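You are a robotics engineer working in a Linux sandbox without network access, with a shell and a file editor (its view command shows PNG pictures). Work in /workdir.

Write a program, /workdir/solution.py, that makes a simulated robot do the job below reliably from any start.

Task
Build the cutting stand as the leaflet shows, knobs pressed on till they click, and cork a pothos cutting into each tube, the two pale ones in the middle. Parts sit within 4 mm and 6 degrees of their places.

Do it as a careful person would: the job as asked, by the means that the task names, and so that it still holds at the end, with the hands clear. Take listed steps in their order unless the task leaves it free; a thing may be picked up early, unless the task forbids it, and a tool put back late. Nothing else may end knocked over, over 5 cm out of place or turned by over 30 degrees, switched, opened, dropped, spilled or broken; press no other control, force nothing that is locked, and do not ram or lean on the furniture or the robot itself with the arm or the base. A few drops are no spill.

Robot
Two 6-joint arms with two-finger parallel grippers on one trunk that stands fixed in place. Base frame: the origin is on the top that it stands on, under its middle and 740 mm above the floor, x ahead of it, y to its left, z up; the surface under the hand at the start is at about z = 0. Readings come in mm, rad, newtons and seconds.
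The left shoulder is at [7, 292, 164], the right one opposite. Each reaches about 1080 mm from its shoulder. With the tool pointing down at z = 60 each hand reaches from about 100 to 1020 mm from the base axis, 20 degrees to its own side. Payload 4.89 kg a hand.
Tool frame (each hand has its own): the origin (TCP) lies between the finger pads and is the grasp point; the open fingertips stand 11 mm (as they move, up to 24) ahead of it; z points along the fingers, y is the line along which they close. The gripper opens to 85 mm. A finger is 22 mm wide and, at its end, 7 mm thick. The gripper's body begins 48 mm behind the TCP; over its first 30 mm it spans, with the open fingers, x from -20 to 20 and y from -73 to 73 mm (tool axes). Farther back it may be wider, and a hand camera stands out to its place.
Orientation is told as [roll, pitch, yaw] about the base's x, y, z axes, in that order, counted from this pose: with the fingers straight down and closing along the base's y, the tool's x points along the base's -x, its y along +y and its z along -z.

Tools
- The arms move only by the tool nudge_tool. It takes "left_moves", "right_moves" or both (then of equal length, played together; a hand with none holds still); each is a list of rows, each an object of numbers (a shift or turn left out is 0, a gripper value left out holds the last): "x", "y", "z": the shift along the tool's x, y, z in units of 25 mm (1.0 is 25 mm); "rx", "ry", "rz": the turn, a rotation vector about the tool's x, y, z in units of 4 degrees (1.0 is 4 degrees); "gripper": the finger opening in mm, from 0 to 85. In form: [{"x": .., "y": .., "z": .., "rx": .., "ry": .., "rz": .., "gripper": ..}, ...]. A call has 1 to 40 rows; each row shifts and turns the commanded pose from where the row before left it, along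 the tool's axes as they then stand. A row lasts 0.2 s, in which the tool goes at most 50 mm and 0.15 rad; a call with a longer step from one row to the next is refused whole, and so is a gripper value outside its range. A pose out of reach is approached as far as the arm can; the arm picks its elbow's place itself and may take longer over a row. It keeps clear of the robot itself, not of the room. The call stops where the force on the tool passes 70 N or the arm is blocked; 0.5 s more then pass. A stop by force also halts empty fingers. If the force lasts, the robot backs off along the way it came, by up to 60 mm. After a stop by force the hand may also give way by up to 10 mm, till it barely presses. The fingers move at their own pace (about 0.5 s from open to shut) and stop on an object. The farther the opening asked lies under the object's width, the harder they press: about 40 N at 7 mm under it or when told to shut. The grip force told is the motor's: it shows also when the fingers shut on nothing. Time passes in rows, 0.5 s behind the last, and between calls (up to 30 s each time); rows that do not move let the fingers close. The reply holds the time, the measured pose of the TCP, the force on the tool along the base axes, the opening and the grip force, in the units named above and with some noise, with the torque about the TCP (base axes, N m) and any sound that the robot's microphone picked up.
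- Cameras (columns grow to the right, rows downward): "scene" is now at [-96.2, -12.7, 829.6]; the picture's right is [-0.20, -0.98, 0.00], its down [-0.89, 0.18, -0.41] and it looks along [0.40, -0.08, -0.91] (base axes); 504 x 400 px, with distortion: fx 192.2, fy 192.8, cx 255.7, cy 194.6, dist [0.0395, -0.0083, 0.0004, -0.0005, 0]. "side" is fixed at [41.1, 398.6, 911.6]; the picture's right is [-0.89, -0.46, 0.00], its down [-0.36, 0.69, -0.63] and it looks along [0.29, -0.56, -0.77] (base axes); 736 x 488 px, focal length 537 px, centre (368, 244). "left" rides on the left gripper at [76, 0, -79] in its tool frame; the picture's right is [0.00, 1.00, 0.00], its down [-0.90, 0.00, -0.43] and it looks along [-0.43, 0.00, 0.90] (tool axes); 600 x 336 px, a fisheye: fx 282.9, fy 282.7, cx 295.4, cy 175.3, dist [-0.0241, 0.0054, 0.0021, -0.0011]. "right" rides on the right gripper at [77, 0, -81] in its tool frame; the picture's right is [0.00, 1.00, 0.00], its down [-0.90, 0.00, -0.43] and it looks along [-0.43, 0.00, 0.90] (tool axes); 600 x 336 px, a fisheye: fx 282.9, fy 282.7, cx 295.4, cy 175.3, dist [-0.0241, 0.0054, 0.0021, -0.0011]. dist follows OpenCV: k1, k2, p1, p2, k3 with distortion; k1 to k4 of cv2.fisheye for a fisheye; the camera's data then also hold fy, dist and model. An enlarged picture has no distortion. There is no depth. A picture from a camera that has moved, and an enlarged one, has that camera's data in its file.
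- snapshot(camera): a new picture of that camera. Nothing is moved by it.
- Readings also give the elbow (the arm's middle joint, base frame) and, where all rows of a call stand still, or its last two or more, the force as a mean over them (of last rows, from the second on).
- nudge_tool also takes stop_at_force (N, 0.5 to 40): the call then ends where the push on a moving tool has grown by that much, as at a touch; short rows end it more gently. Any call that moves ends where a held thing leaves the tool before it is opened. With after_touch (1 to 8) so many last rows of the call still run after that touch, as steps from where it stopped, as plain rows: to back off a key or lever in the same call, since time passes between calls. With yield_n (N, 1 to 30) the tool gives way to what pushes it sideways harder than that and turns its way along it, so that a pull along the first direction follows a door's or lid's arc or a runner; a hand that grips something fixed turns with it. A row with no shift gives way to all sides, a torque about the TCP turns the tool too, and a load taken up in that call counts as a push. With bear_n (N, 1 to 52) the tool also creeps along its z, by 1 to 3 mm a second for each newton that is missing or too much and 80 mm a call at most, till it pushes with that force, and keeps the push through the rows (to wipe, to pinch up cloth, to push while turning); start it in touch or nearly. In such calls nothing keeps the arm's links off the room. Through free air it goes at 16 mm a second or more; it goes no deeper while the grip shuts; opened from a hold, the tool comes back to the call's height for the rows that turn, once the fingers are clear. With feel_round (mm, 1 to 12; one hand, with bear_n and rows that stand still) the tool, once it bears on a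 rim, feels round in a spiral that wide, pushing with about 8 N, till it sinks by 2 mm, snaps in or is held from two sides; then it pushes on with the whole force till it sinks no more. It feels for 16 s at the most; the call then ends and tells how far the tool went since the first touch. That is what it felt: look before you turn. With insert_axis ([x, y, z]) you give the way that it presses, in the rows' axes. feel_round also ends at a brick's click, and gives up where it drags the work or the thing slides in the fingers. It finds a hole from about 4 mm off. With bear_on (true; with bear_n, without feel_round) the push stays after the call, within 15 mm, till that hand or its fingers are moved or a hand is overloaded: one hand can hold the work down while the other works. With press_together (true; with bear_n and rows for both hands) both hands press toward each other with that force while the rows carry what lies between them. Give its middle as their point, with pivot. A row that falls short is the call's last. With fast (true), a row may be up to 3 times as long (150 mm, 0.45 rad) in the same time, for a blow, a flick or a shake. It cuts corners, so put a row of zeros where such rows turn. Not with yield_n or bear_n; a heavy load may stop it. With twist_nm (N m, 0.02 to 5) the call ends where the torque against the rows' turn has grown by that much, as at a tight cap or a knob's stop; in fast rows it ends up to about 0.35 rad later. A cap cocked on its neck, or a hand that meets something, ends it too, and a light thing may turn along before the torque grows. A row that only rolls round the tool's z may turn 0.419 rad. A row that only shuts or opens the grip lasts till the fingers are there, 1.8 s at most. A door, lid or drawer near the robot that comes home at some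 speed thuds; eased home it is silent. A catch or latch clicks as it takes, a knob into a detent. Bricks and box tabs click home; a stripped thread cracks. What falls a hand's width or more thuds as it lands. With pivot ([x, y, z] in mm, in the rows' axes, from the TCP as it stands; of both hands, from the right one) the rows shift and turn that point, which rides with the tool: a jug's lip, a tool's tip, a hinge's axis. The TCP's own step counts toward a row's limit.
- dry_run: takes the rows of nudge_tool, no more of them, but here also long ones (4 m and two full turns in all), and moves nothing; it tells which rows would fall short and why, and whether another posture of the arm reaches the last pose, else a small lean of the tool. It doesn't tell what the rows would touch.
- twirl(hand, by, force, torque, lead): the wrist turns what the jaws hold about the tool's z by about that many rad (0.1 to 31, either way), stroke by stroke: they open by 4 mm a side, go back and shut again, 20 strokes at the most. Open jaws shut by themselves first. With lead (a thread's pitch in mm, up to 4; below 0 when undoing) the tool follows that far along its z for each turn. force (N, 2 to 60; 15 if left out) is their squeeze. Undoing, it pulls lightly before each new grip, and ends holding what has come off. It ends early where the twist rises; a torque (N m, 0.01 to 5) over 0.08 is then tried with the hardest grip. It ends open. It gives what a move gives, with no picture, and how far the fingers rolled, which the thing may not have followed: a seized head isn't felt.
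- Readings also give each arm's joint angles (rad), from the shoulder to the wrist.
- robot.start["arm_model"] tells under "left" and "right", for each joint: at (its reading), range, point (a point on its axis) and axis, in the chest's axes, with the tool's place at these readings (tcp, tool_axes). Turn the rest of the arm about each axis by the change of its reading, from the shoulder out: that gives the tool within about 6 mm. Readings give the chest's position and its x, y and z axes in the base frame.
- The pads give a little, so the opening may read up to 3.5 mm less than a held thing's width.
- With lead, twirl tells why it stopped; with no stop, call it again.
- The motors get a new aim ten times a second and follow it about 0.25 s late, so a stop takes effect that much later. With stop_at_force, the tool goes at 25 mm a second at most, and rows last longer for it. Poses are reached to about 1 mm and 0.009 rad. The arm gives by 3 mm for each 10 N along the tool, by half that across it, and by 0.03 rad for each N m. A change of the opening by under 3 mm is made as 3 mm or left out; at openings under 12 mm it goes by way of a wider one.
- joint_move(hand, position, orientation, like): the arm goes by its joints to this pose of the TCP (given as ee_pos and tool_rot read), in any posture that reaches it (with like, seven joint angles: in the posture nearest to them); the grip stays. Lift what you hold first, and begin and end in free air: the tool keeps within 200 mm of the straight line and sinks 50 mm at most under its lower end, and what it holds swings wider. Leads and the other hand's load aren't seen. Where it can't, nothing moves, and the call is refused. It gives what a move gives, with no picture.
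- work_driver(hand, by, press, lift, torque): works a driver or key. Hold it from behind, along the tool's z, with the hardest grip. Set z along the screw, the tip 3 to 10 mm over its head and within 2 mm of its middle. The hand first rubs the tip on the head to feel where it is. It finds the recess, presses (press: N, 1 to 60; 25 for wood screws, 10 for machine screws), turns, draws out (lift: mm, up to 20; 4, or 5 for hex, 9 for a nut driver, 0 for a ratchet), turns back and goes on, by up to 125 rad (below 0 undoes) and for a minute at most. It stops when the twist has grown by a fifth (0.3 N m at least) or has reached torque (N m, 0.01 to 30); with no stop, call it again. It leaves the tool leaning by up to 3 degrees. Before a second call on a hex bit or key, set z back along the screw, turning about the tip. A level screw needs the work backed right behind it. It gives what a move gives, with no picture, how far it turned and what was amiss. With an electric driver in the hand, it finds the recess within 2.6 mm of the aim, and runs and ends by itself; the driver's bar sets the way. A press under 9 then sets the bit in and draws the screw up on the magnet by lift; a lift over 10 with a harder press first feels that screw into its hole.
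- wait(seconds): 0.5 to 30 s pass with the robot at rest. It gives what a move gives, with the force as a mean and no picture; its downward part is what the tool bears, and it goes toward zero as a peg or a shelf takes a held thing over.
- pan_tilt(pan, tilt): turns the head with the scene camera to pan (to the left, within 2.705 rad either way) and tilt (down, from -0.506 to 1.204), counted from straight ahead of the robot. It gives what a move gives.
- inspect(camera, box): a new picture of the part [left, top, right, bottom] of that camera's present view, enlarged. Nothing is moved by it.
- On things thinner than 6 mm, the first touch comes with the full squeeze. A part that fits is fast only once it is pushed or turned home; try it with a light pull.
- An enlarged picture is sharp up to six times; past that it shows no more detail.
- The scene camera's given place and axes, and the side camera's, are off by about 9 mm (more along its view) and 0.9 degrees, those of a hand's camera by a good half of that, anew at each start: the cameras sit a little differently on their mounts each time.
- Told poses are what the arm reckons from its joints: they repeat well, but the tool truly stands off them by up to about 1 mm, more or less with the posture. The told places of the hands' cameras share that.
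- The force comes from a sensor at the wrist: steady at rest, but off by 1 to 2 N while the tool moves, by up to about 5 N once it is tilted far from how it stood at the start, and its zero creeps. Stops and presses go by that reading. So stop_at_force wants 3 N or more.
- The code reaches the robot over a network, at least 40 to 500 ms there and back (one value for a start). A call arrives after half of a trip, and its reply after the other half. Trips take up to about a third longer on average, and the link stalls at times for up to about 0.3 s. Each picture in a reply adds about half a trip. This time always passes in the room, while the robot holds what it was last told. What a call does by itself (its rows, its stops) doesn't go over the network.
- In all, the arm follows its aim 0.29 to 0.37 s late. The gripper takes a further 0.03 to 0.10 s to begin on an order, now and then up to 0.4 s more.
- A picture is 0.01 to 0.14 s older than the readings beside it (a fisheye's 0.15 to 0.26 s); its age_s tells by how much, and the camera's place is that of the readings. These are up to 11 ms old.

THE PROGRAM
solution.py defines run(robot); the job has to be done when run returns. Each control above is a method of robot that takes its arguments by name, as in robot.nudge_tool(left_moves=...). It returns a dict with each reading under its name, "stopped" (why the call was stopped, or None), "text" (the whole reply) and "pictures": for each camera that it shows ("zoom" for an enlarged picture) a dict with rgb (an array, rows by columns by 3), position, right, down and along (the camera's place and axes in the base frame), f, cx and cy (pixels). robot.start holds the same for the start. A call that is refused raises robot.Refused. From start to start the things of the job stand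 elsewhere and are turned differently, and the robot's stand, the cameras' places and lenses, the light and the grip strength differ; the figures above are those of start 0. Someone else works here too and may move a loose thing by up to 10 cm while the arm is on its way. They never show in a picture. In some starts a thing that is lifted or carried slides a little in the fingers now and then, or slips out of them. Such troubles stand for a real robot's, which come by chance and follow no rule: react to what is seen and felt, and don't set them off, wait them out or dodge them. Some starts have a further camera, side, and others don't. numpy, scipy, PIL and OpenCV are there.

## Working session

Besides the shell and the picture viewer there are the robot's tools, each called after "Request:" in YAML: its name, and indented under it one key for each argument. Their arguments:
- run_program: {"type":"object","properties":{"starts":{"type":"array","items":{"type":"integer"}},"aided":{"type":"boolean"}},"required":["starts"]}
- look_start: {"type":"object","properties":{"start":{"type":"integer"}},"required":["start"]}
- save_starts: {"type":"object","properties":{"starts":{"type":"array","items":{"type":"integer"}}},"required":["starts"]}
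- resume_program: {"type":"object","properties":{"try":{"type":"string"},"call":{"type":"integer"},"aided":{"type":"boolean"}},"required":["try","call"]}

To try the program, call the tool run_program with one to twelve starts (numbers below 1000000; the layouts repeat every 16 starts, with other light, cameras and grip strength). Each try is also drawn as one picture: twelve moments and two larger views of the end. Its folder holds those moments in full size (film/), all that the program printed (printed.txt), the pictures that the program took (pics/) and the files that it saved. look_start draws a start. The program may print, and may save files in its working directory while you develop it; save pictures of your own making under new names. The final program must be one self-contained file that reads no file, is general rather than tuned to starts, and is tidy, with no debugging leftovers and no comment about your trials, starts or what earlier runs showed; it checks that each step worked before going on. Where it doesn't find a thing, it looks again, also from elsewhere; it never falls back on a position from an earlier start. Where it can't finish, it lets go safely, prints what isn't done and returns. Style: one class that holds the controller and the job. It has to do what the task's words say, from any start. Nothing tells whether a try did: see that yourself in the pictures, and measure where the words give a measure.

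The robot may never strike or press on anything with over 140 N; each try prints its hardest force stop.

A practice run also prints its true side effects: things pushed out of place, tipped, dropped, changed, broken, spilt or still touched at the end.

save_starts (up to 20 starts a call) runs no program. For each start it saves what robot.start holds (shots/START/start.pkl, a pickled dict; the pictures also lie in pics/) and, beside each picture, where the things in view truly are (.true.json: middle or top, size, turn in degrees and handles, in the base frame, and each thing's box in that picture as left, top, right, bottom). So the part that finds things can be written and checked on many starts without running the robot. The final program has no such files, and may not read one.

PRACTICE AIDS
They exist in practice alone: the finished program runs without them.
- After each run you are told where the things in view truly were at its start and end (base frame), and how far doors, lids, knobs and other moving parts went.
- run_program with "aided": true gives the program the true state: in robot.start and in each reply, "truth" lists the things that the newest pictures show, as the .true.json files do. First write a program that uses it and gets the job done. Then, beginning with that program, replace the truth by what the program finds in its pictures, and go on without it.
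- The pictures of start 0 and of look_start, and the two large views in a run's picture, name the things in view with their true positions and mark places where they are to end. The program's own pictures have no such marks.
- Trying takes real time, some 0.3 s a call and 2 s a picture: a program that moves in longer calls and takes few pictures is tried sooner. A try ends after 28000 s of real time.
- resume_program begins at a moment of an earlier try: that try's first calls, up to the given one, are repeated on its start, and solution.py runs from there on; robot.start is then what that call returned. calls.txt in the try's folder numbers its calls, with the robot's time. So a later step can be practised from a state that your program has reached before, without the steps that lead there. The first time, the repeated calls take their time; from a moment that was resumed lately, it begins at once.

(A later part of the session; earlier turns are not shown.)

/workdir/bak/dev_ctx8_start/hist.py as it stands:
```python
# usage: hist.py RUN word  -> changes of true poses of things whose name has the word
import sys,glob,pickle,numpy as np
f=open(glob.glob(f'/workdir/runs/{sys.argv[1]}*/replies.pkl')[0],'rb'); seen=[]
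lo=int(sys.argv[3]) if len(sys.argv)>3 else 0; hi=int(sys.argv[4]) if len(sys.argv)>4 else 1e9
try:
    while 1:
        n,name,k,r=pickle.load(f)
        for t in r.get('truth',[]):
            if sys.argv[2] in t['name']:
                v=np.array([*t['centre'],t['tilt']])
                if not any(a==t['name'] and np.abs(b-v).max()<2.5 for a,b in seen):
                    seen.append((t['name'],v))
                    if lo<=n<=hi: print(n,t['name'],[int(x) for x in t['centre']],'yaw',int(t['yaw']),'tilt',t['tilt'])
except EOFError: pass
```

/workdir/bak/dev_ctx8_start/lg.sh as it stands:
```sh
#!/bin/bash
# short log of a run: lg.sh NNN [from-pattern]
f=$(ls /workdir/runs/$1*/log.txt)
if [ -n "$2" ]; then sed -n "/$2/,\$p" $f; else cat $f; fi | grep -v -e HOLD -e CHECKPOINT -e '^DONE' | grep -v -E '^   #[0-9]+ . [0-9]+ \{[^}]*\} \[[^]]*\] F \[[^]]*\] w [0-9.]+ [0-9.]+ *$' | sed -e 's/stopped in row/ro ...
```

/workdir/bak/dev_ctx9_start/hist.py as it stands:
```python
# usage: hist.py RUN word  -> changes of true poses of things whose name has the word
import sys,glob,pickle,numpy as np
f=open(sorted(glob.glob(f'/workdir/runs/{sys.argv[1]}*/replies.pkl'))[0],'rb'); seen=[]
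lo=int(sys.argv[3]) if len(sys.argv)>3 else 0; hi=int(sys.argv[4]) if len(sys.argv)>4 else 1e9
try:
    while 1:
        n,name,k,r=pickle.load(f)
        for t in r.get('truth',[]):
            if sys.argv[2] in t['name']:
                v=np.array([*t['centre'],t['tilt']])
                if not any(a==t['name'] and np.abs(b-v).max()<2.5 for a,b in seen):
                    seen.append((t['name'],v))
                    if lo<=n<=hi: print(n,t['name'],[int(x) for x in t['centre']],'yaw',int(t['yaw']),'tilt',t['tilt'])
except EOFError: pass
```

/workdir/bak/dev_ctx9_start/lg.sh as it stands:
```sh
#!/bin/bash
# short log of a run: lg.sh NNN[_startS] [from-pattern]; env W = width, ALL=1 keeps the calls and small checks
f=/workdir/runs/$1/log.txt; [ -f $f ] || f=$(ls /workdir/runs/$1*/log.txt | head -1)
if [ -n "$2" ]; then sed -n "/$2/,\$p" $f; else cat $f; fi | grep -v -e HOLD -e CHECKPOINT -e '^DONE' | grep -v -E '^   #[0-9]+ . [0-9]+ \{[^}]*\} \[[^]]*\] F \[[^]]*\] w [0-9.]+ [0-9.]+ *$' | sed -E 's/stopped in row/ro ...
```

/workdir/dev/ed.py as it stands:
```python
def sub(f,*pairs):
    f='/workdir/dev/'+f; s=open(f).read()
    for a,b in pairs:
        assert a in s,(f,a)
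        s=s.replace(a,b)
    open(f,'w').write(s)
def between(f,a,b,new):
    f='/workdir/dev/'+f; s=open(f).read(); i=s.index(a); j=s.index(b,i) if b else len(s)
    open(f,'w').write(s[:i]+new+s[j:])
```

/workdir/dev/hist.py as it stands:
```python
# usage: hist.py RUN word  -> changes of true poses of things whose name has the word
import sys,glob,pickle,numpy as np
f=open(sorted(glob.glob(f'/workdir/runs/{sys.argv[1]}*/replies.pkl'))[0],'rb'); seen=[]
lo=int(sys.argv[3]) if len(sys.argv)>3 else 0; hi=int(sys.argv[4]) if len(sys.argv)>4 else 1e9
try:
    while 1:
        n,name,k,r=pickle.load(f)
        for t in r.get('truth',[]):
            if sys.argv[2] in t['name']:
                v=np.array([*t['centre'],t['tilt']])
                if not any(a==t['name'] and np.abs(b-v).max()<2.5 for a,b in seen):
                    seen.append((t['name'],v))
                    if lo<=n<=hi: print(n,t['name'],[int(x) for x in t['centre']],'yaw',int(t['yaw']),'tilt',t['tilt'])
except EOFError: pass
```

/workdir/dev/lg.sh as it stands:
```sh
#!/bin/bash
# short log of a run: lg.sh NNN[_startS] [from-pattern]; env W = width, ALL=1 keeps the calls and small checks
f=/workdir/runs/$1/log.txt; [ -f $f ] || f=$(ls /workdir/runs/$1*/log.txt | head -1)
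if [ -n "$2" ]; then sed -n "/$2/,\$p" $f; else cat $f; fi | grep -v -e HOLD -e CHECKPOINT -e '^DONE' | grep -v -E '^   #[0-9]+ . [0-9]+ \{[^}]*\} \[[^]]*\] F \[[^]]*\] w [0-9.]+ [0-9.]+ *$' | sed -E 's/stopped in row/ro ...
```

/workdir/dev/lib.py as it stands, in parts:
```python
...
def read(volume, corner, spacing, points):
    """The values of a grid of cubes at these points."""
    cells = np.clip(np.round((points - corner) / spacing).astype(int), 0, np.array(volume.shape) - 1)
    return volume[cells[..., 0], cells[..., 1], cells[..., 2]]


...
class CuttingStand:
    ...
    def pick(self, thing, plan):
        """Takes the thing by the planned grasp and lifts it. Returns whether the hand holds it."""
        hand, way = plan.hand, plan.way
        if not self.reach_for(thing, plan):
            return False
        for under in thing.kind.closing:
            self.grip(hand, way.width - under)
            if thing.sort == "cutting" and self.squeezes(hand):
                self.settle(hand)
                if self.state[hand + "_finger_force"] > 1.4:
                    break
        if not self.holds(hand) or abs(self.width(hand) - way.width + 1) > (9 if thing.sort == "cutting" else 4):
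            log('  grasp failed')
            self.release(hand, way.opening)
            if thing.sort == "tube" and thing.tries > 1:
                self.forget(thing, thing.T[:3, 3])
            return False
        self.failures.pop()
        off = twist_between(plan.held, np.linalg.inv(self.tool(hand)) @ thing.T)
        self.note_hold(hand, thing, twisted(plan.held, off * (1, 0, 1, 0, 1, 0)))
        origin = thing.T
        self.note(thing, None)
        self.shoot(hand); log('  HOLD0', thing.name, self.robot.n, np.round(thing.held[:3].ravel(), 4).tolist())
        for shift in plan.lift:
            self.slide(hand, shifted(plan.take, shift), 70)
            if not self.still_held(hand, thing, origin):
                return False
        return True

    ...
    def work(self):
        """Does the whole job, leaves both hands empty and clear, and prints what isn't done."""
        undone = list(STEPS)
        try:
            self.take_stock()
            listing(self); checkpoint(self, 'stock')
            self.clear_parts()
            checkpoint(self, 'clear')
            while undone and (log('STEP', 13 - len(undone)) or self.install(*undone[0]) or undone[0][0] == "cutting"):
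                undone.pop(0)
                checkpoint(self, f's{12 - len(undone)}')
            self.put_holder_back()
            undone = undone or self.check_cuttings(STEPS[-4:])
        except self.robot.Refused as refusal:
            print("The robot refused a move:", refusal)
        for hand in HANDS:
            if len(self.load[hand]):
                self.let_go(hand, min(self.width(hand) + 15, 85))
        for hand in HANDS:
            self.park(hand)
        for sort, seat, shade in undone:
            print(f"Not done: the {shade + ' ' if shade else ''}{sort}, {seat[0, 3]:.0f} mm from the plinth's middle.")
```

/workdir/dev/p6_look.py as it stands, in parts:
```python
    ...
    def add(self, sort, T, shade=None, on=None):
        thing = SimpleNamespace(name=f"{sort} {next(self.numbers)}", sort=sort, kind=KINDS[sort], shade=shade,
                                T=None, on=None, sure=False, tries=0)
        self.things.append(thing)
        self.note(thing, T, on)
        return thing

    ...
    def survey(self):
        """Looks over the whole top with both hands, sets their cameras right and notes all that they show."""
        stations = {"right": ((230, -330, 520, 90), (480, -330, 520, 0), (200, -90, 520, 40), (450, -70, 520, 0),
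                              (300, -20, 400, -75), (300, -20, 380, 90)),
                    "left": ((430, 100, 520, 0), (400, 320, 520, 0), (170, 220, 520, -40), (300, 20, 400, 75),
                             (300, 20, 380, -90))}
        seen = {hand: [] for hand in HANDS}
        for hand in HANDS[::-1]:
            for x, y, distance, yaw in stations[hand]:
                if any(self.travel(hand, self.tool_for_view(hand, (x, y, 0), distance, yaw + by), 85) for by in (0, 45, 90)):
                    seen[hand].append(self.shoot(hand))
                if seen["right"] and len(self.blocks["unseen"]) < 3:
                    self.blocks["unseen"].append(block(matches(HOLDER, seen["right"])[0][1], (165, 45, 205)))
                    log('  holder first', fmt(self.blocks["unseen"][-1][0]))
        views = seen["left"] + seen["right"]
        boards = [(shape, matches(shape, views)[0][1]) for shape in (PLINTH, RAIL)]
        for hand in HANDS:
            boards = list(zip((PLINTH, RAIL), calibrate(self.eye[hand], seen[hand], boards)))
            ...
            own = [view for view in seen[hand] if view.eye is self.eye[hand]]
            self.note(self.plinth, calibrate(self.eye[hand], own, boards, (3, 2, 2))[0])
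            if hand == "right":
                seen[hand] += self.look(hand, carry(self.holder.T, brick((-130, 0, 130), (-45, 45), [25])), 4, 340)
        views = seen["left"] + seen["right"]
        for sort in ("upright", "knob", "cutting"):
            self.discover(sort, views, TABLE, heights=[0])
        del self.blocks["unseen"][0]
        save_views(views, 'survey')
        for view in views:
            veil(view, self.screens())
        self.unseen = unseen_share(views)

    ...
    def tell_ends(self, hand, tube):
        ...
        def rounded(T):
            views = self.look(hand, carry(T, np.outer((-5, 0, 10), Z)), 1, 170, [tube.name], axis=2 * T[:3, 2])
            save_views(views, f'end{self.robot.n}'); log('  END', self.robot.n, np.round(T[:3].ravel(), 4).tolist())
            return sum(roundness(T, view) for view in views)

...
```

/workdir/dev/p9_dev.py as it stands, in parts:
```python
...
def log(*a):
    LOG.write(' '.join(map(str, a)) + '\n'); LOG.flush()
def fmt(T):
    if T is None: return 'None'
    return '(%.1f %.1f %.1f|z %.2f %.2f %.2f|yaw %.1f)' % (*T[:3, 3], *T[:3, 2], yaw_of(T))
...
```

```bash
cd /workdir && cat dev/build.sh dev/p8_run.py dev/lint.py; cat > dev/strip.py <<'E'
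# removes the dev statements from the concatenated source: strip.py IN OUT
import ast,sys
src=open(sys.argv[1]).read().replace("log('STEP', 13 - len(undone)) or ","")
src='\n'.join(l for l in src.split('\n') if "log('  HOLD0'" not in l)
def dev(s):
    if isinstance(s,ast.If) and not s.orelse: return all(map(dev,s.body))
    return isinstance(s,ast.Expr) and isinstance(s.value,ast.Call) and getattr(s.value.func,'id','') in('log','save_views','listing','checkpoint')
drop,keep=set(),set()
def walk(body):
    for s in body:
        if dev(s): drop.update(range(s.lineno,s.end_lineno+1)); continue
        keep.add(s.lineno)
        for f in('body','orelse','handlers','finalbody'):
            if isinstance(getattr(s,f,None),list): walk(getattr(s,f))
walk(ast.parse(src).body); assert not drop&keep, drop&keep
out='\n'.join(l for i,l in enumerate(src.split('\n'),1) if i not in drop); ast.parse(out)
for w in('log(',' fmt(','robot.n)','robot.n,','checkpoint','save_views','pickle','open('): assert w not in out.replace('np.log(',''),w
open(sys.argv[2],'w').write(out)
E
cat > /tmp/e.py <<'E'
exec(open('/workdir/dev/ed.py').read())
sub('p6_look.py',('((230, -330, 520, 90), (480, -330, 520, 0),','((230, -330, 520, 30), (460, -330, 520, 0),'),('for by in (0, 45, 90))','for by in (0, 30, -30, 90))'))
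E
python3 /tmp/e.py; cat dev/p[1-8]_*.py > /tmp/all.py && python3 dev/strip.py /tmp/all.py /tmp/final.py && wc /tmp/final.py && awk 'length>140' /tmp/final.py | wc -l
```

```text
#!/bin/bash
cd /workdir/dev; cat p[1-7]_*.py > lib.py
if [ "$1" = final ]; then cat lib.py p8_run.py > ../solution.py; else cat lib.py p9_dev.py > ../solution.py; fi
python3 -c "compile(open('/workdir/solution.py').read(),'s','exec')"


def run(robot):
    CuttingStand(robot).work()
# crude check for undefined global names, unused functions/constants and unknown self.attributes
import ast,sys,builtins,symtable,re
src=open(sys.argv[1] if len(sys.argv)>1 else '/workdir/solution.py').read()
tab=symtable.symtable(src,'s','exec'); G={s.get_name() for s in tab.get_symbols() if s.is_assigned() or s.is_imported() or s.is_namespace()}
def walk(t):
    for s in t.get_symbols():
        if s.is_global() and s.is_referenced() and s.get_name() not in G and not hasattr(builtins,s.get_name()): print('undefined',t.get_name(),s.get_name())
        if t.get_type()=='function' and s.is_local() and not s.is_referenced() and not s.is_parameter() and s.get_name()!='_' and not any(s.get_name() in [q.get_name() for q in c.get_symbols()] for c in t.get_children()): print('unused local',t.get_name(),s.get_name())
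    for c in t.get_children(): walk(c)
walk(tab)
tree=ast.parse(src)
for c in [n for n in tree.body if isinstance(n,ast.ClassDef) and n.name=='CuttingStand']:
    defs={f.name for f in c.body if isinstance(f,ast.FunctionDef)}
    st={n.attr for n in ast.walk(c) if isinstance(n,ast.Attribute) and isinstance(n.value,ast.Name) and n.value.id=='self' and isinstance(n.ctx,ast.Store)}
    ld={n.attr for n in ast.walk(c) if isinstance(n,ast.Attribute) and isinstance(n.value,ast.Name) and n.value.id=='self' and isinstance(n.ctx,ast.Load)}
    print('unknown attrs',ld-defs-st); print('unused methods/attrs',(defs|st)-ld-{'__init__'})
print('unused globals',[g for g in G if len(re.findall(r'\b'+g+r'\b',src))<2])
print('long lines',sum(len(l)>130 for l in src.split('\n')),'lines',src.count('\n'))
  2261  16032 124321 /tmp/final.py
2
```

```bash
cd /workdir && python3 dev/lint.py /tmp/final.py; cat > dev/build.sh <<'E'
#!/bin/bash
cd /workdir/dev; cat p[1-7]_*.py > lib.py
if [ "$1" = final ]; then cat lib.py p8_run.py > /tmp/all.py; python3 strip.py /tmp/all.py ../solution.py; else cat lib.py p9_dev.py > ../solution.py; fi
python3 -c "compile(open('/workdir/solution.py').read(),'s','exec')"
E
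sleep 330; cat /tmp/simout.txt | tail -8
```

```text
unused local pushed swing
unused local keel_balls side
unused local pad_balls tip
unused local pad_balls half
unused local pad_balls s
unused local hand_balls knuckle
unused local hand_balls outer
unused local lathe a
unused local oblong s
unused local fit reach
unused local calibrate reach
unused local grasp_set G
unused local filling radius
unused local matches wider
unused local fit_tube heights
unused local travel marks
unused local viewpoints slants
unused local look across
unused local openness narrow
unused local shove take
unused local press tips
unused local cuttings_near balls
unused local check_cuttings views
unknown attrs set()
unused methods/attrs {'work'}
unused globals ['run']
long lines 15 lines 2261
7 94s aside 3 rake 0 shove 0 noway 0 notbrought 0 noput 0 | 
6 100s aside 3 rake 0 shove 0 noway 0 notbrought 0 noput 0 | 
9 94s aside 2 rake 0 shove 0 noway 0 notbrought 0 noput 0 | 
8 139s aside 6 rake 4 shove 3 noway 0 notbrought 0 noput 0 | 
10 99s aside 3 rake 0 shove 0 noway 0 notbrought 0 noput 0 | 
11 129s aside 5 rake 0 shove 0 noway 0 notbrought 0 noput 0 | 
12 119s aside 3 rake 0 shove 3 noway 0 notbrought 0 noput 0 | 
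13 107s aside 4 rake 1 shove 1 noway 0 notbrought 0 noput 0 | 
```

```bash
cd /workdir && sleep 45; cat /tmp/simout.txt | tail -2; pgrep -f sim.py; dev/build.sh; cat dev/script.py; cat > dev/chk.sh <<'E'
#!/bin/bash
# one-line health of each start of a run: chk.sh NNN
for r in /workdir/runs/$1_*; do f=$r/log.txt; echo "== $(basename $r) leant $(grep -c leant $f) bump $(grep -c BUMP $f) forget $(grep -c FORGET $f) slip $(grep -c SLIP $f) aside $(grep -c ASIDE $f) rake $(grep -c RAKE $f) shove $(grep -c SHOVE $f) graspfail $(grep -c 'grasp failed' $f) noway $(grep -c -E 'no way|not brought|no put' $f) search $(grep -c '  search' $f) reach $(grep -c '  reach' $f) thud $(grep -c thud $f) $(tail -1 $f)"; grep leant $f | cut -c1-200 | head -3; grep 'left to go' $f | awk '{printf "%s ", $4}'; echo; cat $r/printed.txt; done
E
chmod +x dev/chk.sh
```

```text
13 107s aside 4 rake 1 shove 1 noway 0 notbrought 0 noput 0 | 
14 114s aside 4 rake 1 shove 1 noway 0 notbrought 0 noput 0 | 
10045
10173
CuttingStand(Rec(robot,0)).work()
```

Request:
run_program:
  starts: [18,21,25,46]
  aided: true

```text
start 18: the program ran to its end; ended at 1136 s after 451 calls; force stops 0; side effects: none; picture: runs/037_start18/film.png
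truly, at the start (base frame, mm): stand plinth middle [362.0, -53.0, 14.0], turned -87.0 degrees; wooden upright middle [458.0, 42.0, 9.0], turned 97.0 degrees; wooden upright middle [484.0, -117.0, 9.0], turned -83.0 degrees; tube rail middle [206.0, -24.0, 8.0], turned -93.0 degrees; glass tube middle [361.0, 229.0, 79.0], turned 87.0 degrees; glass tube middle [417.0, 226.0, 79.0], turned 87.0 degrees; glass tube middle [473.0, 224.0, 79.0], turned 87.0 degrees; glass tube middle [529.0, 221.0, 79.0], turned 87.0 degrees; dark pothos cutting middle [196.0, -24.0, 30.0], turned -139.0 degrees; pale pothos cutting middle [149.0, -172.0, 19.0], turned 46.0 degrees; pale pothos cutting middle [547.0, -376.0, 11.0], turned 169.0 degrees; dark pothos cutting middle [505.0, -414.0, 26.0], turned 103.0 degrees; brass knob middle [254.0, 196.0, 12.0], turned 152.0 degrees; brass knob middle [109.0, 197.0, 12.0], turned 109.0 degrees; tube holder middle [445.0, 225.0, 21.0], turned -93.0 degrees; board stack leaflet middle [628.0, 510.0, 133.0], turned -90.0 degrees
truly, at the end (base frame, mm): stand plinth middle [362.0, -53.0, 14.0], turned -87.0 degrees; wooden upright middle [355.0, 101.0, 76.0], turned 93.0 degrees; wooden upright middle [369.0, -208.0, 76.0], turned -88.0 degrees; tube rail middle [362.0, -53.0, 121.0], turned -87.0 degrees; glass tube middle [357.0, 46.0, 83.0], turned 63.0 degrees; glass tube middle [360.0, -20.0, 83.0], turned 63.0 degrees; glass tube middle [364.0, -85.0, 83.0], turned 48.0 degrees; glass tube middle [368.0, -152.0, 83.0], turned 48.0 degrees; dark pothos cutting middle [358.0, 46.0, 159.0], turned 174.0 degrees; pale pothos cutting middle [355.0, -23.0, 154.0], turned -152.0 degrees; pale pothos cutting middle [367.0, -90.0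, 154.0], turned -60.0 degrees; dark pothos cutting middle [368.0, -152.0, 159.0], turned -127.0 degrees; brass knob middle [369.0, -208.0, 140.0], turned 124.0 degrees; brass knob middle [355.0, 101.0, 140.0], turned 126.0 degrees

start 21: the program ran to its end; ended at 1083 s after 458 calls; force stops 0; side effects: none; picture: runs/037_start21/film.png
truly, at the start (base frame, mm): stand plinth middle [359.0, 38.0, 14.0], turned -92.0 degrees; wooden upright middle [457.0, 126.0, 9.0], turned 78.0 degrees; wooden upright middle [468.0, -29.0, 9.0], turned -83.0 degrees; tube rail middle [252.0, 51.0, 8.0], turned -86.0 degrees; glass tube middle [339.0, 330.0, 79.0], turned 93.0 degrees; glass tube middle [395.0, 333.0, 79.0], turned 92.0 degrees; glass tube middle [451.0, 335.0, 79.0], turned 92.0 degrees; glass tube middle [507.0, 338.0, 79.0], turned 92.0 degrees; dark pothos cutting middle [11.0, -146.0, 14.0], turned -74.0 degrees; pale pothos cutting middle [247.0, -229.0, 101.0], turned 168.0 degrees; pale pothos cutting middle [430.0, -387.0, 12.0], turned -166.0 degrees; dark pothos cutting middle [170.0, 20.0, 14.0], turned 29.0 degrees; brass knob middle [191.0, 260.0, 12.0], turned -50.0 degrees; brass knob middle [36.0, 123.0, 12.0], turned 33.0 degrees; cutting holder middle [287.0, -237.0, 51.0], turned -101.0 degrees; cutting stand leaflet middle [608.0, -23.0, 133.0], turned -90.0 degrees
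truly, at the end (base frame, mm): stand plinth middle [359.0, 38.0, 14.0], turned -92.0 degrees; wooden upright middle [365.0, 193.0, 76.0], turned 88.0 degrees; wooden upright middle [353.0, -117.0, 76.0], turned -93.0 degrees; tube rail middle [358.0, 38.0, 121.0], turned -92.0 degrees; glass tube middle [354.0, -61.0, 83.0], turned 42.0 degrees; glass tube middle [357.0, 6.0, 83.0], turned 43.0 degrees; glass tube middle [359.0, 70.0, 83.0], turned 58.0 degrees; glass tube middle [362.0, 137.0, 83.0], turned 56.0 degrees; dark pothos cutting middle [362.0, 137.0, 159.0], turned -131.0 degrees; pale pothos cutting middle [360.0, 65.0, 154.0], turned -80.0 degrees; pale pothos cutting middle [356.0, 1.0, 154.0], turned -109.0 degrees; dark pothos cutting middle [354.0, -61.0, 159.0], turned -132.0 degrees; brass knob middle [365.0, 193.0, 140.0], turned -51.0 degrees; brass knob middle [353.0, -117.0, 140.0], turned 47.0 degrees

start 25: the program ran to its end; ended at 1362 s after 517 calls; force stops 0; side effects: none; picture: runs/037_start25/film.png
truly, at the start (base frame, mm): stand plinth middle [327.0, -16.0, 14.0], turned -93.0 degrees; wooden upright middle [441.0, 92.0, 9.0], turned 87.0 degrees; wooden upright middle [430.0, -99.0, 9.0], turned -90.0 degrees; tube rail middle [180.0, -23.0, 8.0], turned -81.0 degrees; glass tube middle [244.0, 247.0, 79.0], turned 83.0 degrees; glass tube middle [300.0, 239.0, 79.0], turned 83.0 degrees; glass tube middle [355.0, 232.0, 79.0], turned 83.0 degrees; glass tube middle [411.0, 225.0, 79.0], turned 83.0 degrees; dark pothos cutting middle [296.0, -382.0, 14.0], turned -85.0 degrees; pale pothos cutting middle [275.0, -257.0, 101.0], turned 179.0 degrees; pale pothos cutting middle [395.0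, -347.0, 12.0], turned -103.0 degrees; dark pothos cutting middle [387.0, -408.0, 14.0], turned 61.0 degrees; brass knob middle [95.0, -108.0, 12.0], turned -138.0 degrees; brass knob middle [97.0, 224.0, 12.0], turned -49.0 degrees; cutting stand leaflet middle [583.0, 6.0, 133.0], turned -91.0 degrees; cutting holder middle [316.0, -257.0, 51.0], turned -90.0 degrees
truly, at the end (base frame, mm): stand plinth middle [327.0, -16.0, 14.0], turned -93.0 degrees; wooden upright middle [319.0, -171.0, 76.0], turned -93.0 degrees; wooden upright middle [336.0, 138.0, 76.0], turned 87.0 degrees; tube rail middle [327.0, -16.0, 121.0], turned -93.0 degrees; glass tube middle [333.0, 83.0, 83.0], turned 56.0 degrees; glass tube middle [329.0, 17.0, 83.0], turned 57.0 degrees; glass tube middle [325.0, -48.0, 83.0], turned 41.0 degrees; glass tube middle [321.0, -115.0, 83.0], turned 41.0 degrees; dark pothos cutting middle [333.0, 84.0, 159.0], turned -53.0 degrees; pale pothos cutting middle [322.0, -53.0, 154.0], turned -130.0 degrees; pale pothos cutting middle [331.0, 22.0, 154.0], turned 69.0 degrees; dark pothos cutting middle [322.0, -115.0, 159.0], turned 165.0 degrees; brass knob middle [319.0, -171.0, 140.0], turned -171.0 degrees; brass knob middle [336.0, 138.0, 140.0], turned -20.0 degrees

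start 46: the program ran to its end; ended at 1334 s after 563 calls; force stops 0; side effects: none; picture: runs/037_start46/film.png
truly, at the start (base frame, mm): stand plinth middle [304.0, 103.0, 14.0], turned 89.0 degrees; wooden upright middle [417.0, 169.0, 9.0], turned 89.0 degrees; wooden upright middle [409.0, -46.0, 9.0], turned -139.0 degrees; tube rail middle [136.0, 94.0, 8.0], turned -81.0 degrees; glass tube middle [252.0, 343.0, 79.0], turned 105.0 degrees; glass tube middle [306.0, 358.0, 79.0], turned 105.0 degrees; glass tube middle [360.0, 372.0, 79.0], turned 105.0 degrees; glass tube middle [414.0, 386.0, 79.0], turned 105.0 degrees; dark pothos cutting middle [189.0, -20.0, 32.0], turned 122.0 degrees; pale pothos cutting middle [175.0, -267.0, 11.0], turned 78.0 degrees; pale pothos cutting middle [420.0, -157.0, 9.0], turned 83.0 degrees; dark pothos cutting middle [271.0, -310.0, 14.0], turned -85.0 degrees; brass knob middle [146.0, 309.0, 12.0], turned -103.0 degrees; brass knob middle [-60.0, 310.0, 12.0], turned -149.0 degrees; tube holder middle [333.0, 365.0, 21.0], turned -75.0 degrees; spacer batten middle [332.0, 580.0, 10.0], turned 180.0 degrees
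truly, at the end (base frame, mm): stand plinth middle [304.0, 103.0, 14.0], turned 89.0 degrees; wooden upright middle [303.0, -52.0, 76.0], turned -90.0 degrees; wooden upright middle [305.0, 258.0, 76.0], turned 89.0 degrees; tube rail middle [304.0, 104.0, 121.0], turned -91.0 degrees; glass tube middle [303.0, 5.0, 83.0], turned 46.0 degrees; glass tube middle [303.0, 71.0, 83.0], turned 45.0 degrees; glass tube middle [305.0, 136.0, 83.0], turned 60.0 degrees; glass tube middle [305.0, 203.0, 83.0], turned 73.0 degrees; dark pothos cutting middle [305.0, 203.0, 159.0], turned -160.0 degrees; pale pothos cutting middle [298.0, 68.0, 154.0], turned -151.0 degrees; pale pothos cutting middle [306.0, 131.0, 154.0], turned -78.0 degrees; dark pothos cutting middle [303.0, 5.0, 159.0], turned -72.0 degrees; brass knob middle [305.0, 258.0, 140.0], turned -104.0 degrees; brass knob middle [303.0, -52.0, 140.0], turned -104.0 degrees
```

```bash
cd /workdir && tail -1 /tmp/simout.txt; dev/chk.sh 037; for s in 18 21 25 46; do grep -E "bias" runs/037_start$s/log.txt | awk '{$1="";printf "%s",$0}' | sed 's/  */ /g'; echo; done
```

```text
15 108s aside 6 rake 1 shove 2 noway 0 notbrought 0 noput 0 | 
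== 037_start18 leant 0 bump 0 forget 0 slip 1 aside 2 rake 0 shove 0 graspfail 0 noway 0 search 0 reach 16 thud 0 real 1044
16.9 0.6 0.7 -0.0 1.7 1.8 -0.2 0.1 0.1 0.1 4.0 -0.4 4.7 7.0 
== 037_start21 leant 1 bump 0 forget 0 slip 0 aside 1 rake 0 shove 0 graspfail 0 noway 3 search 0 reach 17 thud 0 real 1033
   #447 r 19 {'stop_at_force': 4} [340.9, -64.4, 172.0] F [0.9, 0.5, 0.2] w 24.9 4.8 the right forearm leant on something, up to 41 N / hardest press of base, trunk or arm so far: 38 N / stopped in ro
-0.2 -0.2 0.1 1.3 1.5 -0.2 -0.1 -0.5 -0.8 2.8 -0.6 2.7 3.9 
== 037_start25 leant 0 bump 0 forget 2 slip 2 aside 1 rake 0 shove 0 graspfail 0 noway 1 search 9 reach 17 thud 0 real 1268
0.6 -0.3 -0.0 1.3 1.3 -0.4 -0.1 2.6 -0.3 3.7 4.2 -2.0 3.4 
== 037_start46 leant 0 bump 0 forget 1 slip 2 aside 4 rake 1 shove 1 graspfail 0 noway 1 search 3 reach 20 thud 2 real 1220
0.5 -0.6 0.1 1.6 1.7 3.1 -0.3 0.0 -0.1 5.6 5.1 -1.6 4.5 
 [-0.4 -0.1 1.2] [-0.5 0.2 -0.7] [ 0.2 -0.1 -0.2] [-0.5 0.6 -0.2] [0.1 1.7 0.8] [-0. 0.8 0.6] [-1.1 -0.1 -0.1] [-0.3 -0.3 0.4] [-0.1 -0.2 -0.5] [-0.3 0.6 0.4] [ 0.5 0.5 -0.2] [ 0.1 0.8 -0.3] [-0.1 -0.7 0.9]
 [ 0.2 0.2 -0.1] [-0.5 0.2 -0.5] [1.7 0.5 0.5] [-0.9 -0.2 0.2] [-0.5 0.5 1.1] [1. 0.8 1. ] [0.3 0. 0.6] [ 0.1 0.5 -0.2] [0. 0.2 0.5] [0. 0. 0.] [0. 0.1 0.4] [-0.6 -0.1 0.4] [ 0.1 -0.4 -0.4]
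 [ 0.2 -0.3 -0.3] [-0.7 -1. 0.3] [0.4 0.1 0.1] [ 0.3 0.5 -0.1] [ 0.7 0.9 -0. ] [ 0.4 0.3 -0.2] [-0.4 0.8 -0.2] [-1.1 0.2 -0.1] [ 0.2 -0.1 -0.4] [ 0.5 -0.1 -0.7] [ 1. 0.2 -0.3] [0.2 0.4 0. ] [-0.2 -1. 0.3]
 [ 0.2 -0.8 0.2] [ 0.1 -0.5 -0.2] [-0.4 0.4 0.2] [-1.7 -0.3 0.3] [ 0.1 0.8 -0.1] [ 0.4 -0.3 -0.4] [ 0.3 1.1 -0.7] [-0.5 0.5 -0.3] [0.2 0.3 0.2] [-0.1 -0.1 0.8] [0.1 0.6 0.3] [0.3 0.4 0.2] [-0.3 -0.8 0.6]
```

Request:
run_program:
  starts: [22,23,26,27]
  aided: true

```text
start 22: the program ran to its end; ended at 1082 s after 432 calls; force stops 0; side effects: none; picture: runs/038_start22/film.png
truly, at the start (base frame, mm): stand plinth middle [368.0, -77.0, 14.0], turned -90.0 degrees; wooden upright middle [490.0, 39.0, 9.0], turned 91.0 degrees; wooden upright middle [473.0, -107.0, 9.0], turned -88.0 degrees; tube rail middle [221.0, -21.0, 8.0], turned -83.0 degrees; glass tube middle [312.0, 195.0, 79.0], turned 89.0 degrees; glass tube middle [368.0, 194.0, 79.0], turned 89.0 degrees; glass tube middle [424.0, 193.0, 79.0], turned 89.0 degrees; glass tube middle [480.0, 191.0, 79.0], turned 89.0 degrees; dark pothos cutting middle [153.0, -11.0, 19.0], turned -115.0 degrees; pale pothos cutting middle [358.0, -154.0, 36.0], turned -78.0 degrees; pale pothos cutting middle [483.0, -331.0, 101.0], turned -158.0 degrees; dark pothos cutting middle [192.0, -271.0, 14.0], turned 125.0 degrees; brass knob middle [224.0, 226.0, 12.0], turned -137.0 degrees; brass knob middle [107.0, -109.0, 12.0], turned -120.0 degrees; tube holder middle [396.0, 193.0, 21.0], turned -91.0 degrees; spacer batten middle [496.0, 430.0, 10.0], turned -180.0 degrees
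truly, at the end (base frame, mm): stand plinth middle [368.0, -77.0, 14.0], turned -90.0 degrees; wooden upright middle [367.0, -232.0, 76.0], turned -90.0 degrees; wooden upright middle [369.0, 78.0, 76.0], turned 90.0 degrees; tube rail middle [369.0, -77.0, 121.0], turned -90.0 degrees; glass tube middle [369.0, 23.0, 83.0], turned 75.0 degrees; glass tube middle [368.0, -44.0, 83.0], turned 56.0 degrees; glass tube middle [367.0, -110.0, 83.0], turned 59.0 degrees; glass tube middle [368.0, -175.0, 83.0], turned 60.0 degrees; dark pothos cutting middle [368.0, -175.0, 159.0], turned -130.0 degrees; pale pothos cutting middle [367.0, -38.0, 154.0], turned 91.0 degrees; pale pothos cutting middle [371.0, -114.0, 154.0], turned -44.0 degrees; dark pothos cutting middle [370.0, 22.0, 159.0], turned 141.0 degrees; brass knob middle [369.0, 78.0, 140.0], turned -152.0 degrees; brass knob middle [367.0, -232.0, 140.0], turned -105.0 degrees

start 23: the program ran to its end; ended at 1029 s after 410 calls; force stops 0; side effects: none; picture: runs/038_start23/film.png
truly, at the start (base frame, mm): stand plinth middle [335.0, 19.0, 14.0], turned -87.0 degrees; wooden upright middle [467.0, 133.0, 9.0], turned 87.0 degrees; wooden upright middle [467.0, -56.0, 9.0], turned -96.0 degrees; tube rail middle [168.0, 72.0, 8.0], turned 102.0 degrees; glass tube middle [304.0, 277.0, 79.0], turned 93.0 degrees; glass tube middle [360.0, 280.0, 79.0], turned 93.0 degrees; glass tube middle [416.0, 283.0, 79.0], turned 93.0 degrees; glass tube middle [472.0, 286.0, 79.0], turned 93.0 degrees; dark pothos cutting middle [123.0, 87.0, 19.0], turned -114.0 degrees; pale pothos cutting middle [201.0, -110.0, 28.0], turned -103.0 degrees; pale pothos cutting middle [404.0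, -233.0, 101.0], turned -156.0 degrees; dark pothos cutting middle [448.0, -341.0, 14.0], turned 128.0 degrees; brass knob middle [186.0, 358.0, 12.0], turned 96.0 degrees; brass knob middle [240.0, 355.0, 12.0], turned -135.0 degrees; tube holder middle [388.0, 282.0, 21.0], turned -87.0 degrees; spacer batten middle [439.0, 530.0, 10.0], turned -180.0 degrees
truly, at the end (base frame, mm): stand plinth middle [335.0, 19.0, 14.0], turned -87.0 degrees; wooden upright middle [344.0, -136.0, 76.0], turned -87.0 degrees; wooden upright middle [326.0, 174.0, 76.0], turned 93.0 degrees; tube rail middle [334.0, 20.0, 121.0], turned 93.0 degrees; glass tube middle [304.0, 277.0, 79.0], turned 93.0 degrees; glass tube middle [360.0, 280.0, 79.0], turned 93.0 degrees; glass tube middle [416.0, 283.0, 79.0], turned 93.0 degrees; glass tube middle [472.0, 286.0, 79.0], turned 93.0 degrees; dark pothos cutting middle [580.0, -349.0, 14.0], turned 92.0 degrees; pale pothos cutting middle [118.0, -140.0, 19.0], turned 21.0 degrees; pale pothos cutting middle [404.0, -233.0, 101.0], turned -156.0 degrees; dark pothos cutting middle [448.0, -341.0, 14.0], turned 128.0 degrees; brass knob middle [109.0, 347.0, 12.0], turned 98.0 degrees; brass knob middle [344.0, -136.0, 140.0], turned -115.0 degrees
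Not done: the knob, 155 mm from the plinth's middle.
Not done: the tube, -99 mm from the plinth's middle.
Not done: the tube, -33 mm from the plinth's middle.
Not done: the tube, 33 mm from the plinth's middle.
Not done: the tube, 99 mm from the plinth's middle.
Not done: the dark cutting, 99 mm from the plinth's middle.
Not done: the pale cutting, 33 mm from the plinth's middle.
Not done: the pale cutting, -33 mm from the plinth's middle.
Not done: the dark cutting, -99 mm from the plinth's middle.

start 26: the program ran to its end; ended at 1259 s after 491 calls; force stops 0; side effects: none; picture: runs/038_start26/film.png
truly, at the start (base frame, mm): stand plinth middle [354.0, -77.0, 14.0], turned -99.0 degrees; wooden upright middle [469.0, 34.0, 9.0], turned 90.0 degrees; wooden upright middle [469.0, -153.0, 9.0], turned -90.0 degrees; tube rail middle [229.0, -70.0, 8.0], turned -89.0 degrees; glass tube middle [232.0, 187.0, 79.0], turned 98.0 degrees; glass tube middle [287.0, 195.0, 79.0], turned 98.0 degrees; glass tube middle [343.0, 202.0, 79.0], turned 98.0 degrees; glass tube middle [398.0, 210.0, 79.0], turned 98.0 degrees; dark pothos cutting middle [167.0, -154.0, 19.0], turned -46.0 degrees; pale pothos cutting middle [145.0, -140.0, 20.0], turned 38.0 degrees; pale pothos cutting middle [453.0, -483.0, 12.0], turned 167.0 degrees; dark pothos cutting middle [601.0, -249.0, 16.0], turned 140.0 degrees; brass knob middle [84.0, 203.0, 12.0], turned -26.0 degrees; brass knob middle [113.0, -50.0, 12.0], turned 47.0 degrees; cutting stand leaflet middle [620.0, -32.0, 133.0], turned -94.0 degrees; cutting holder middle [354.0, -320.0, 51.0], turned -90.0 degrees
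truly, at the end (base frame, mm): stand plinth middle [354.0, -77.0, 14.0], turned -99.0 degrees; wooden upright middle [379.0, 76.0, 76.0], turned -99.0 degrees; wooden upright middle [329.0, -230.0, 76.0], turned -99.0 degrees; tube rail middle [354.0, -77.0, 121.0], turned -99.0 degrees; glass tube middle [338.0, -174.0, 83.0], turned 51.0 degrees; glass tube middle [349.0, -110.0, 83.0], turned 66.0 degrees; glass tube middle [358.0, -44.0, 83.0], turned 60.0 degrees; glass tube middle [369.0, 21.0, 83.0], turned 81.0 degrees; dark pothos cutting middle [369.0, 21.0, 159.0], turned 130.0 degrees; pale pothos cutting middle [354.0, -112.0, 154.0], turned -27.0 degrees; pale pothos cutting middle [360.0, -49.0, 154.0], turned -71.0 degrees; dark pothos cutting middle [338.0, -174.0, 159.0], turned -159.0 degrees; brass knob middle [329.0, -230.0, 140.0], turned -35.0 degrees; brass knob middle [379.0, 76.0, 140.0], turned 84.0 degrees

start 27: the program ran to its end; ended at 1179 s after 483 calls; force stops 0; side effects: none; picture: runs/038_start27/film.png
truly, at the start (base frame, mm): stand plinth middle [372.0, 94.0, 14.0], turned -90.0 degrees; wooden upright middle [489.0, 212.0, 9.0], turned 89.0 degrees; wooden upright middle [486.0, -27.0, 9.0], turned -95.0 degrees; tube rail middle [238.0, 76.0, 8.0], turned -90.0 degrees; glass tube middle [325.0, 354.0, 79.0], turned 93.0 degrees; glass tube middle [381.0, 357.0, 79.0], turned 93.0 degrees; glass tube middle [437.0, 359.0, 79.0], turned 93.0 degrees; glass tube middle [493.0, 362.0, 79.0], turned 93.0 degrees; dark pothos cutting middle [242.0, -53.0, 45.0], turned -64.0 degrees; pale pothos cutting middle [229.0, -35.0, 27.0], turned -126.0 degrees; pale pothos cutting middle [592.0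, -177.0, 19.0], turned -86.0 degrees; dark pothos cutting middle [250.0, 112.0, 29.0], turned -42.0 degrees; brass knob middle [131.0, 280.0, 12.0], turned 90.0 degrees; brass knob middle [123.0, 160.0, 12.0], turned 93.0 degrees; cutting stand leaflet middle [628.0, 90.0, 133.0], turned -90.0 degrees; cutting holder middle [358.0, -177.0, 51.0], turned -91.0 degrees
truly, at the end (base frame, mm): stand plinth middle [372.0, 94.0, 14.0], turned -90.0 degrees; wooden upright middle [372.0, -61.0, 76.0], turned -90.0 degrees; wooden upright middle [372.0, 249.0, 76.0], turned 90.0 degrees; tube rail middle [373.0, 94.0, 121.0], turned -90.0 degrees; glass tube middle [372.0, -4.0, 83.0], turned 45.0 degrees; glass tube middle [372.0, 61.0, 83.0], turned 45.0 degrees; glass tube middle [372.0, 127.0, 83.0], turned 60.0 degrees; glass tube middle [371.0, 193.0, 83.0], turned 60.0 degrees; dark pothos cutting middle [372.0, 193.0, 159.0], turned -47.0 degrees; pale pothos cutting middle [374.0, 132.0, 154.0], turned 74.0 degrees; pale pothos cutting middle [375.0, 57.0, 154.0], turned -49.0 degrees; dark pothos cutting middle [372.0, -5.0, 159.0], turned -129.0 degrees; brass knob middle [372.0, 249.0, 140.0], turned 104.0 degrees; brass knob middle [372.0, -62.0, 140.0], turned 94.0 degrees
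```

```bash
cd /workdir; dev/chk.sh 038 | grep -v "Not done"; ALL=1 W=170 dev/lg.sh 038_start23 "STEP 3" | head -120; python3 dev/hist.py 038_start23 knob
```

```text
== 038_start22 leant 0 bump 0 forget 0 slip 0 aside 3 rake 0 shove 0 graspfail 0 noway 0 search 0 reach 16 thud 0 real 1045
1.3 0.0 -0.1 1.7 1.3 -1.0 -1.1 -0.1 -1.1 4.0 5.4 -1.3 7.3 
== 038_start23 leant 0 bump 0 forget 2 slip 3 aside 6 rake 1 shove 0 graspfail 10 noway 0 search 0 reach 22 thud 0 real 949
0.9 -0.6 -0.0 1.9 
== 038_start26 leant 0 bump 0 forget 1 slip 0 aside 3 rake 0 shove 0 graspfail 0 noway 0 search 1 reach 17 thud 0 real 1218
16.1 -2.4 16.0 -1.4 -0.7 0.2 1.3 1.5 -0.5 0.3 0.1 -0.9 4.0 4.2 5.6 6.0 
== 038_start27 leant 0 bump 0 forget 0 slip 0 aside 5 rake 0 shove 0 graspfail 0 noway 0 search 0 reach 18 thud 0 real 1155
0.6 0.6 0.0 1.0 1.0 -0.4 -0.4 -0.1 0.2 4.0 5.1 5.5 6.5 
STEP 3
 knob [0.81, 0.35, 0.44, 0.73, 0.44, 0.5, 0.48]
 bore 1.0 -0.25 0.77
 bore 0.45 0.06 1.0
 bore 0.46 -0.16 0.86
 examine knob 11 (240.0 354.6 -0.0|z 0.00 0.00 1.00) 0.81 [1. 0.1]
 reach knob 11 left w 24 46 tilt 20 (243.6 358.1 32.6|z -0.24 -0.24 -0.94) score 3.42 [ 0. 0. 60.]
 in place 0.7
 track rail 7 0.84 [-0.11 -0.08 -0.07]
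 bias [1.4 0. 0.6]
 #230 l 12 {'stop_at_force': 8} [346.0, -131.1, 163.0] F [0.1, -1.0, 0.3] w 24.0 30.9 row 10 (left hand): FORCE
 left to go 1.9 [ 0.1 -0.2]
 #235 l 8 {'stop_at_force': 4} [343.0, -136.5, 175.2] F [-0.5, 0.0, 0.5] w 12.8 0.0 row 8 (left hand): FORCE
 touch 0.4
 #236 l 12 {'stop_at_force': 40} [343.6, -136.7, 174.6] F [-1.5, 0.4, 3.6] w 8.8 1.4 heard: snap / row 12 (left hand): FORCE
 #238 l 4 {'stop_at_force': 4} [342.7, -136.1, 174.4] F [-0.8, -0.2, 0.0] w 13.3 0.0 row 4 (left hand): FORCE
 pressed -0.4
STEP 4
 knob [0.76, 0.51, 0.52, 0.57, 0.46, 0.53, 0.52]
 bore 0.92 -0.22 1.0
 bore 0.72 -0.13 0.86
 bore 0.73 0.11 1.0
 examine knob 10 (186.5 356.9 -0.0|z 0.00 0.00 1.00) 0.76 [0.8 0. ]
 reach knob 10 left w 24 46 tilt 40 (186.5 346.3 31.6|z -0.00 0.64 -0.77) score 3.43 [ 0. 0. 60.]
 in place 0.71
 #252 l 5 {} [186.5, 347.0, 93.4] F [-1.9, 0.6, -2.4] w 15.6 0.1 row 5 (left hand): the held thing left the tool; 
 SLIP knob 10
 knob [0.0, 0.0, 0.0, 0.0, 0.0, 0.0, 0.0]
 bore 0.71 0.01 1.0
 bore 0.92 0.01 1.0
 bore 0.72 0.01 1.0
 examine knob 10 (186.5 356.9 -0.0|z 0.00 0.00 1.00) 0.0 [0. 0.]
 FORGET knob 10 [186. 357. -0.]
 discover knob [(0.86, '(108.6 345.9 0.0|z 0.00 0.00 1.00)'), (0.23, '(100.1 337.2 28.0|z 0.00 0.00 1.00)'), (0.13, '(126.3 359.4 28.0|z 0.00 0.00 1.00)'), (0.11, '(133.2
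 knob [0.79, 0.62, 0.54, 0.6, 0.72, 0.59, 0.56]
 bore 0.92 -0.1 1.0
 bore 0.47 -0.06 1.0
 examine knob 22 (108.9 346.1 -0.0|z 0.00 0.00 1.00) 0.79 [0.3 0. ]
 reach knob 22 left w 24 46 tilt 40 (114.1 336.9 31.6|z -0.32 0.56 -0.77) score 2.37 [ 0. 0. 60.]
 in place 0.71
 #270 l 10 {'stop_at_force': 10} [124.3, 318.5, 57.2] F [-1.6, -0.8, -4.0] w 46.4 0.1 left hand out of reach, approached as far as the arm can: row 4 (row 4: the arm woul
 grasp failed
 knob [0.83, 0.64, 0.55, 0.6, 0.73, 0.58, 0.53]
 bore 0.92 -0.09 1.0
 bore 0.47 -0.05 1.0
 examine knob 22 (108.9 346.2 -0.0|z 0.00 0.00 1.00) 0.83 [0.1 0. ]
 reach knob 22 left w 24 46 tilt 60 (116.2 333.5 27.5|z -0.43 0.75 -0.50) score 2.03 [ 0. 0. 60.]
 in place 0.79
 #283 l 10 {'stop_at_force': 10} [125.6, 316.5, 38.8] F [-2.9, -1.1, -4.8] w 46.4 0.0 left hand out of reach, approached as far as the arm can: row 7 (row 7: the arm woul
 grasp failed
 knob [0.78, 0.6, 0.55, 0.61, 0.75, 0.64, 0.56]
 bore 0.92 -0.17 1.0
 bore 0.73 0.1 0.93
 examine knob 22 (109.0 346.3 -0.0|z 0.00 0.00 1.00) 0.78 [0.2 0.1]
 reach knob 22 left w 24 46 tilt 40 (114.3 337.2 31.6|z -0.32 0.56 -0.77) score 1.36 [ 0. 0. 60.]
 in place 0.71
 #296 l 10 {'stop_at_force': 10} [124.6, 317.9, 56.6] F [-1.3, -1.0, -4.0] w 46.4 0.0 left hand out of reach, approached as far as the arm can: row 4 (row 4: the arm woul
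 grasp failed
 knob [0.77, 0.68, 0.69, 0.81, 0.83, 0.76, 0.59]
 bore 0.92 -0.07 1.0
 bore 0.47 -0.05 1.0
 bore 0.47 0.19 0.96
 examine knob 22 (108.9 346.2 -0.0|z 0.00 0.00 1.00) 0.77 [0.1 0.1]
 reach knob 22 left w 24 46 tilt 60 (116.3 333.5 27.5|z -0.43 0.75 -0.50) score 1.04 [ 0. 0. 60.]
 in place 0.82
 #309 l 10 {'stop_at_force': 10} [125.6, 315.7, 38.8] F [-2.5, -1.4, -4.9] w 46.4 0.1 left hand out of reach, approached as far as the arm can: row 7 (row 7: the arm woul
 grasp failed
 knob [0.77, 0.6, 0.55, 0.55, 0.75, 0.57, 0.54]
 bore 0.92 -0.14 1.0
 bore 0.73 0.07 0.94
 examine knob 22 (109.0 346.5 -0.0|z 0.00 0.00 1.00) 0.77 [0.2 0.1]
 reach knob 22 left w 24 46 tilt 60 (116.3 333.7 27.5|z -0.43 0.75 -0.50) score 0.02 [ 0. 0. 60.]
 in place 0.79
 #322 l 11 {'stop_at_force': 10} [126.0, 316.8, 39.2] F [-2.7, -1.6, -5.0] w 46.4 0.0 left hand out of reach, approached as far as the arm can: row 7 (row 7: the arm woul
 grasp failed
 knob [0.76, 0.65, 0.54, 0.58, 0.76, 0.62, 0.57]
 bore 0.92 -0.15 1.0
 bore 0.73 0.08 0.94
 examine knob 22 (108.9 346.3 -0.0|z 0.00 0.00 1.00) 0.76 [0.2 0. ]
 reach knob 22 left w 24 46 tilt 40 (114.2 337.1 31.6|z -0.32 0.56 -0.77) score 0.37 [ 0. 0. 60.]
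 in place 0.71
 #335 l 11 {'stop_at_force': 10} [124.9, 318.8, 56.5] F [-1.4, -1.1, -4.1] w 46.4 0.1 left hand out of reach, approached as far as the arm can: row 5 (row 5: the arm woul
 grasp failed
 knob [0.76, 0.67, 0.69, 0.78, 0.79, 0.73, 0.62]
 bore 0.92 -0.08 1.0
 bore 0.47 -0.04 1.0
 bore 0.47 0.21 0.94
 examine knob 22 (108.8 346.3 -0.0|z 0.00 0.00 1.00) 0.76 [0.1 0. ]
 reach knob 22 left w 24 46 tilt 40 (114.1 337.1 31.6|z -0.32 0.56 -0.77) score -0.63 [ 0. 0. 60.]
 in place 0.71
 #348 l 10 {'stop_at_force': 10} [124.1, 316.9, 59.5] F [-1.4, -1.2, -4.4] w 46.4 0.1 left hand out of reach, approached as far as the arm can: row 3 (row 3: the arm woul
 grasp failed
 knob [0.85, 0.65, 0.53, 0.59, 0.72, 0.59, 0.5]
 bore 0.92 -0.09 1.0
 bore 0.47 -0.05 0.99
 examine knob 22 (108.8 346.1 -0.0|z 0.00 0.00 1.00) 0.85 [0.1 0. ]
 reach knob 22 left w 24 46 tilt 60 (116.2 333.4 27.5|z -0.43 0.75 -0.50) score -0.93 [ 0. 0. 60.]
 in place 0.82
 #361 l 10 {'stop_at_force': 10} [125.8, 316.9, 38.5] F [-2.8, -1.4, -5.7] w 46.4 0.1 left hand out of reach, approached as far as the arm can: row 6 (row 6: the arm woul
 grasp failed
 knob [0.74, 0.65, 0.54, 0.52, 0.78, 0.6, 0.55]
 bore 0.91 -0.17 1.0
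 bore 0.72 0.07 0.94
 examine knob 22 (108.9 346.4 -0.0|z 0.00 0.00 1.00) 0.74 [0.3 0.1]
 reach knob 22 left w 24 46 tilt 60 (116.3 333.7 27.5|z -0.43 0.75 -0.50) score -1.96 [ 0. 0. 60.]
 in place 0.82
 #374 l 10 {'stop_at_force': 10} [126.1, 315.9, 39.9] F [-2.9, -1.6, -5.0] w 46.4 0.0 left hand out of reach, approached as far as the arm can: row 6 (row 6: the arm woul
 grasp failed
 knob [0.84, 0.67, 0.63, 0.77, 0.85, 0.79, 0.65]
 bore 0.92 -0.17 1.0
 bore 0.72 0.07 0.96
 bore 0.47 -0.01 1.0
 examine knob 22 (108.9 346.1 -0.0|z 0.00 0.00 1.00) 0.84 [0.3 0.1]
 reach knob 22 left w 24 46 tilt 40 (114.2 336.9 31.6|z -0.32 0.56 -0.77) score -1.58 [ 0. 0. 60.]
 in place 0.71
 #387 l 11 {'stop_at_force': 10} [124.9, 318.1, 58.3] F [-1.8, -0.8, -4.5] w 46.4 0.0 left hand out of reach, approached as far as the arm can: row 5 (row 5: the arm woul
 grasp failed
 knob [0.79, 0.6, 0.57, 0.6, 0.73, 0.55, 0.52]
 bore 0.92 -0.09 1.0
 bore 0.47 -0.05 0.99
1 brass knob [186, 358, 12] yaw 96 tilt 0
1 brass knob [240, 355, 12] yaw -135 tilt 0
225 brass knob [240, 354, 72] yaw -134 tilt 0
226 brass knob [345, -136, 165] yaw -115 tilt 0
228 brass knob [345, -136, 159] yaw -115 tilt 0
229 brass knob [343, -136, 154] yaw -115 tilt 0
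230 brass knob [344, -136, 141] yaw -115 tilt 0
252 brass knob [109, 347, 12] yaw 98 tilt 0
```

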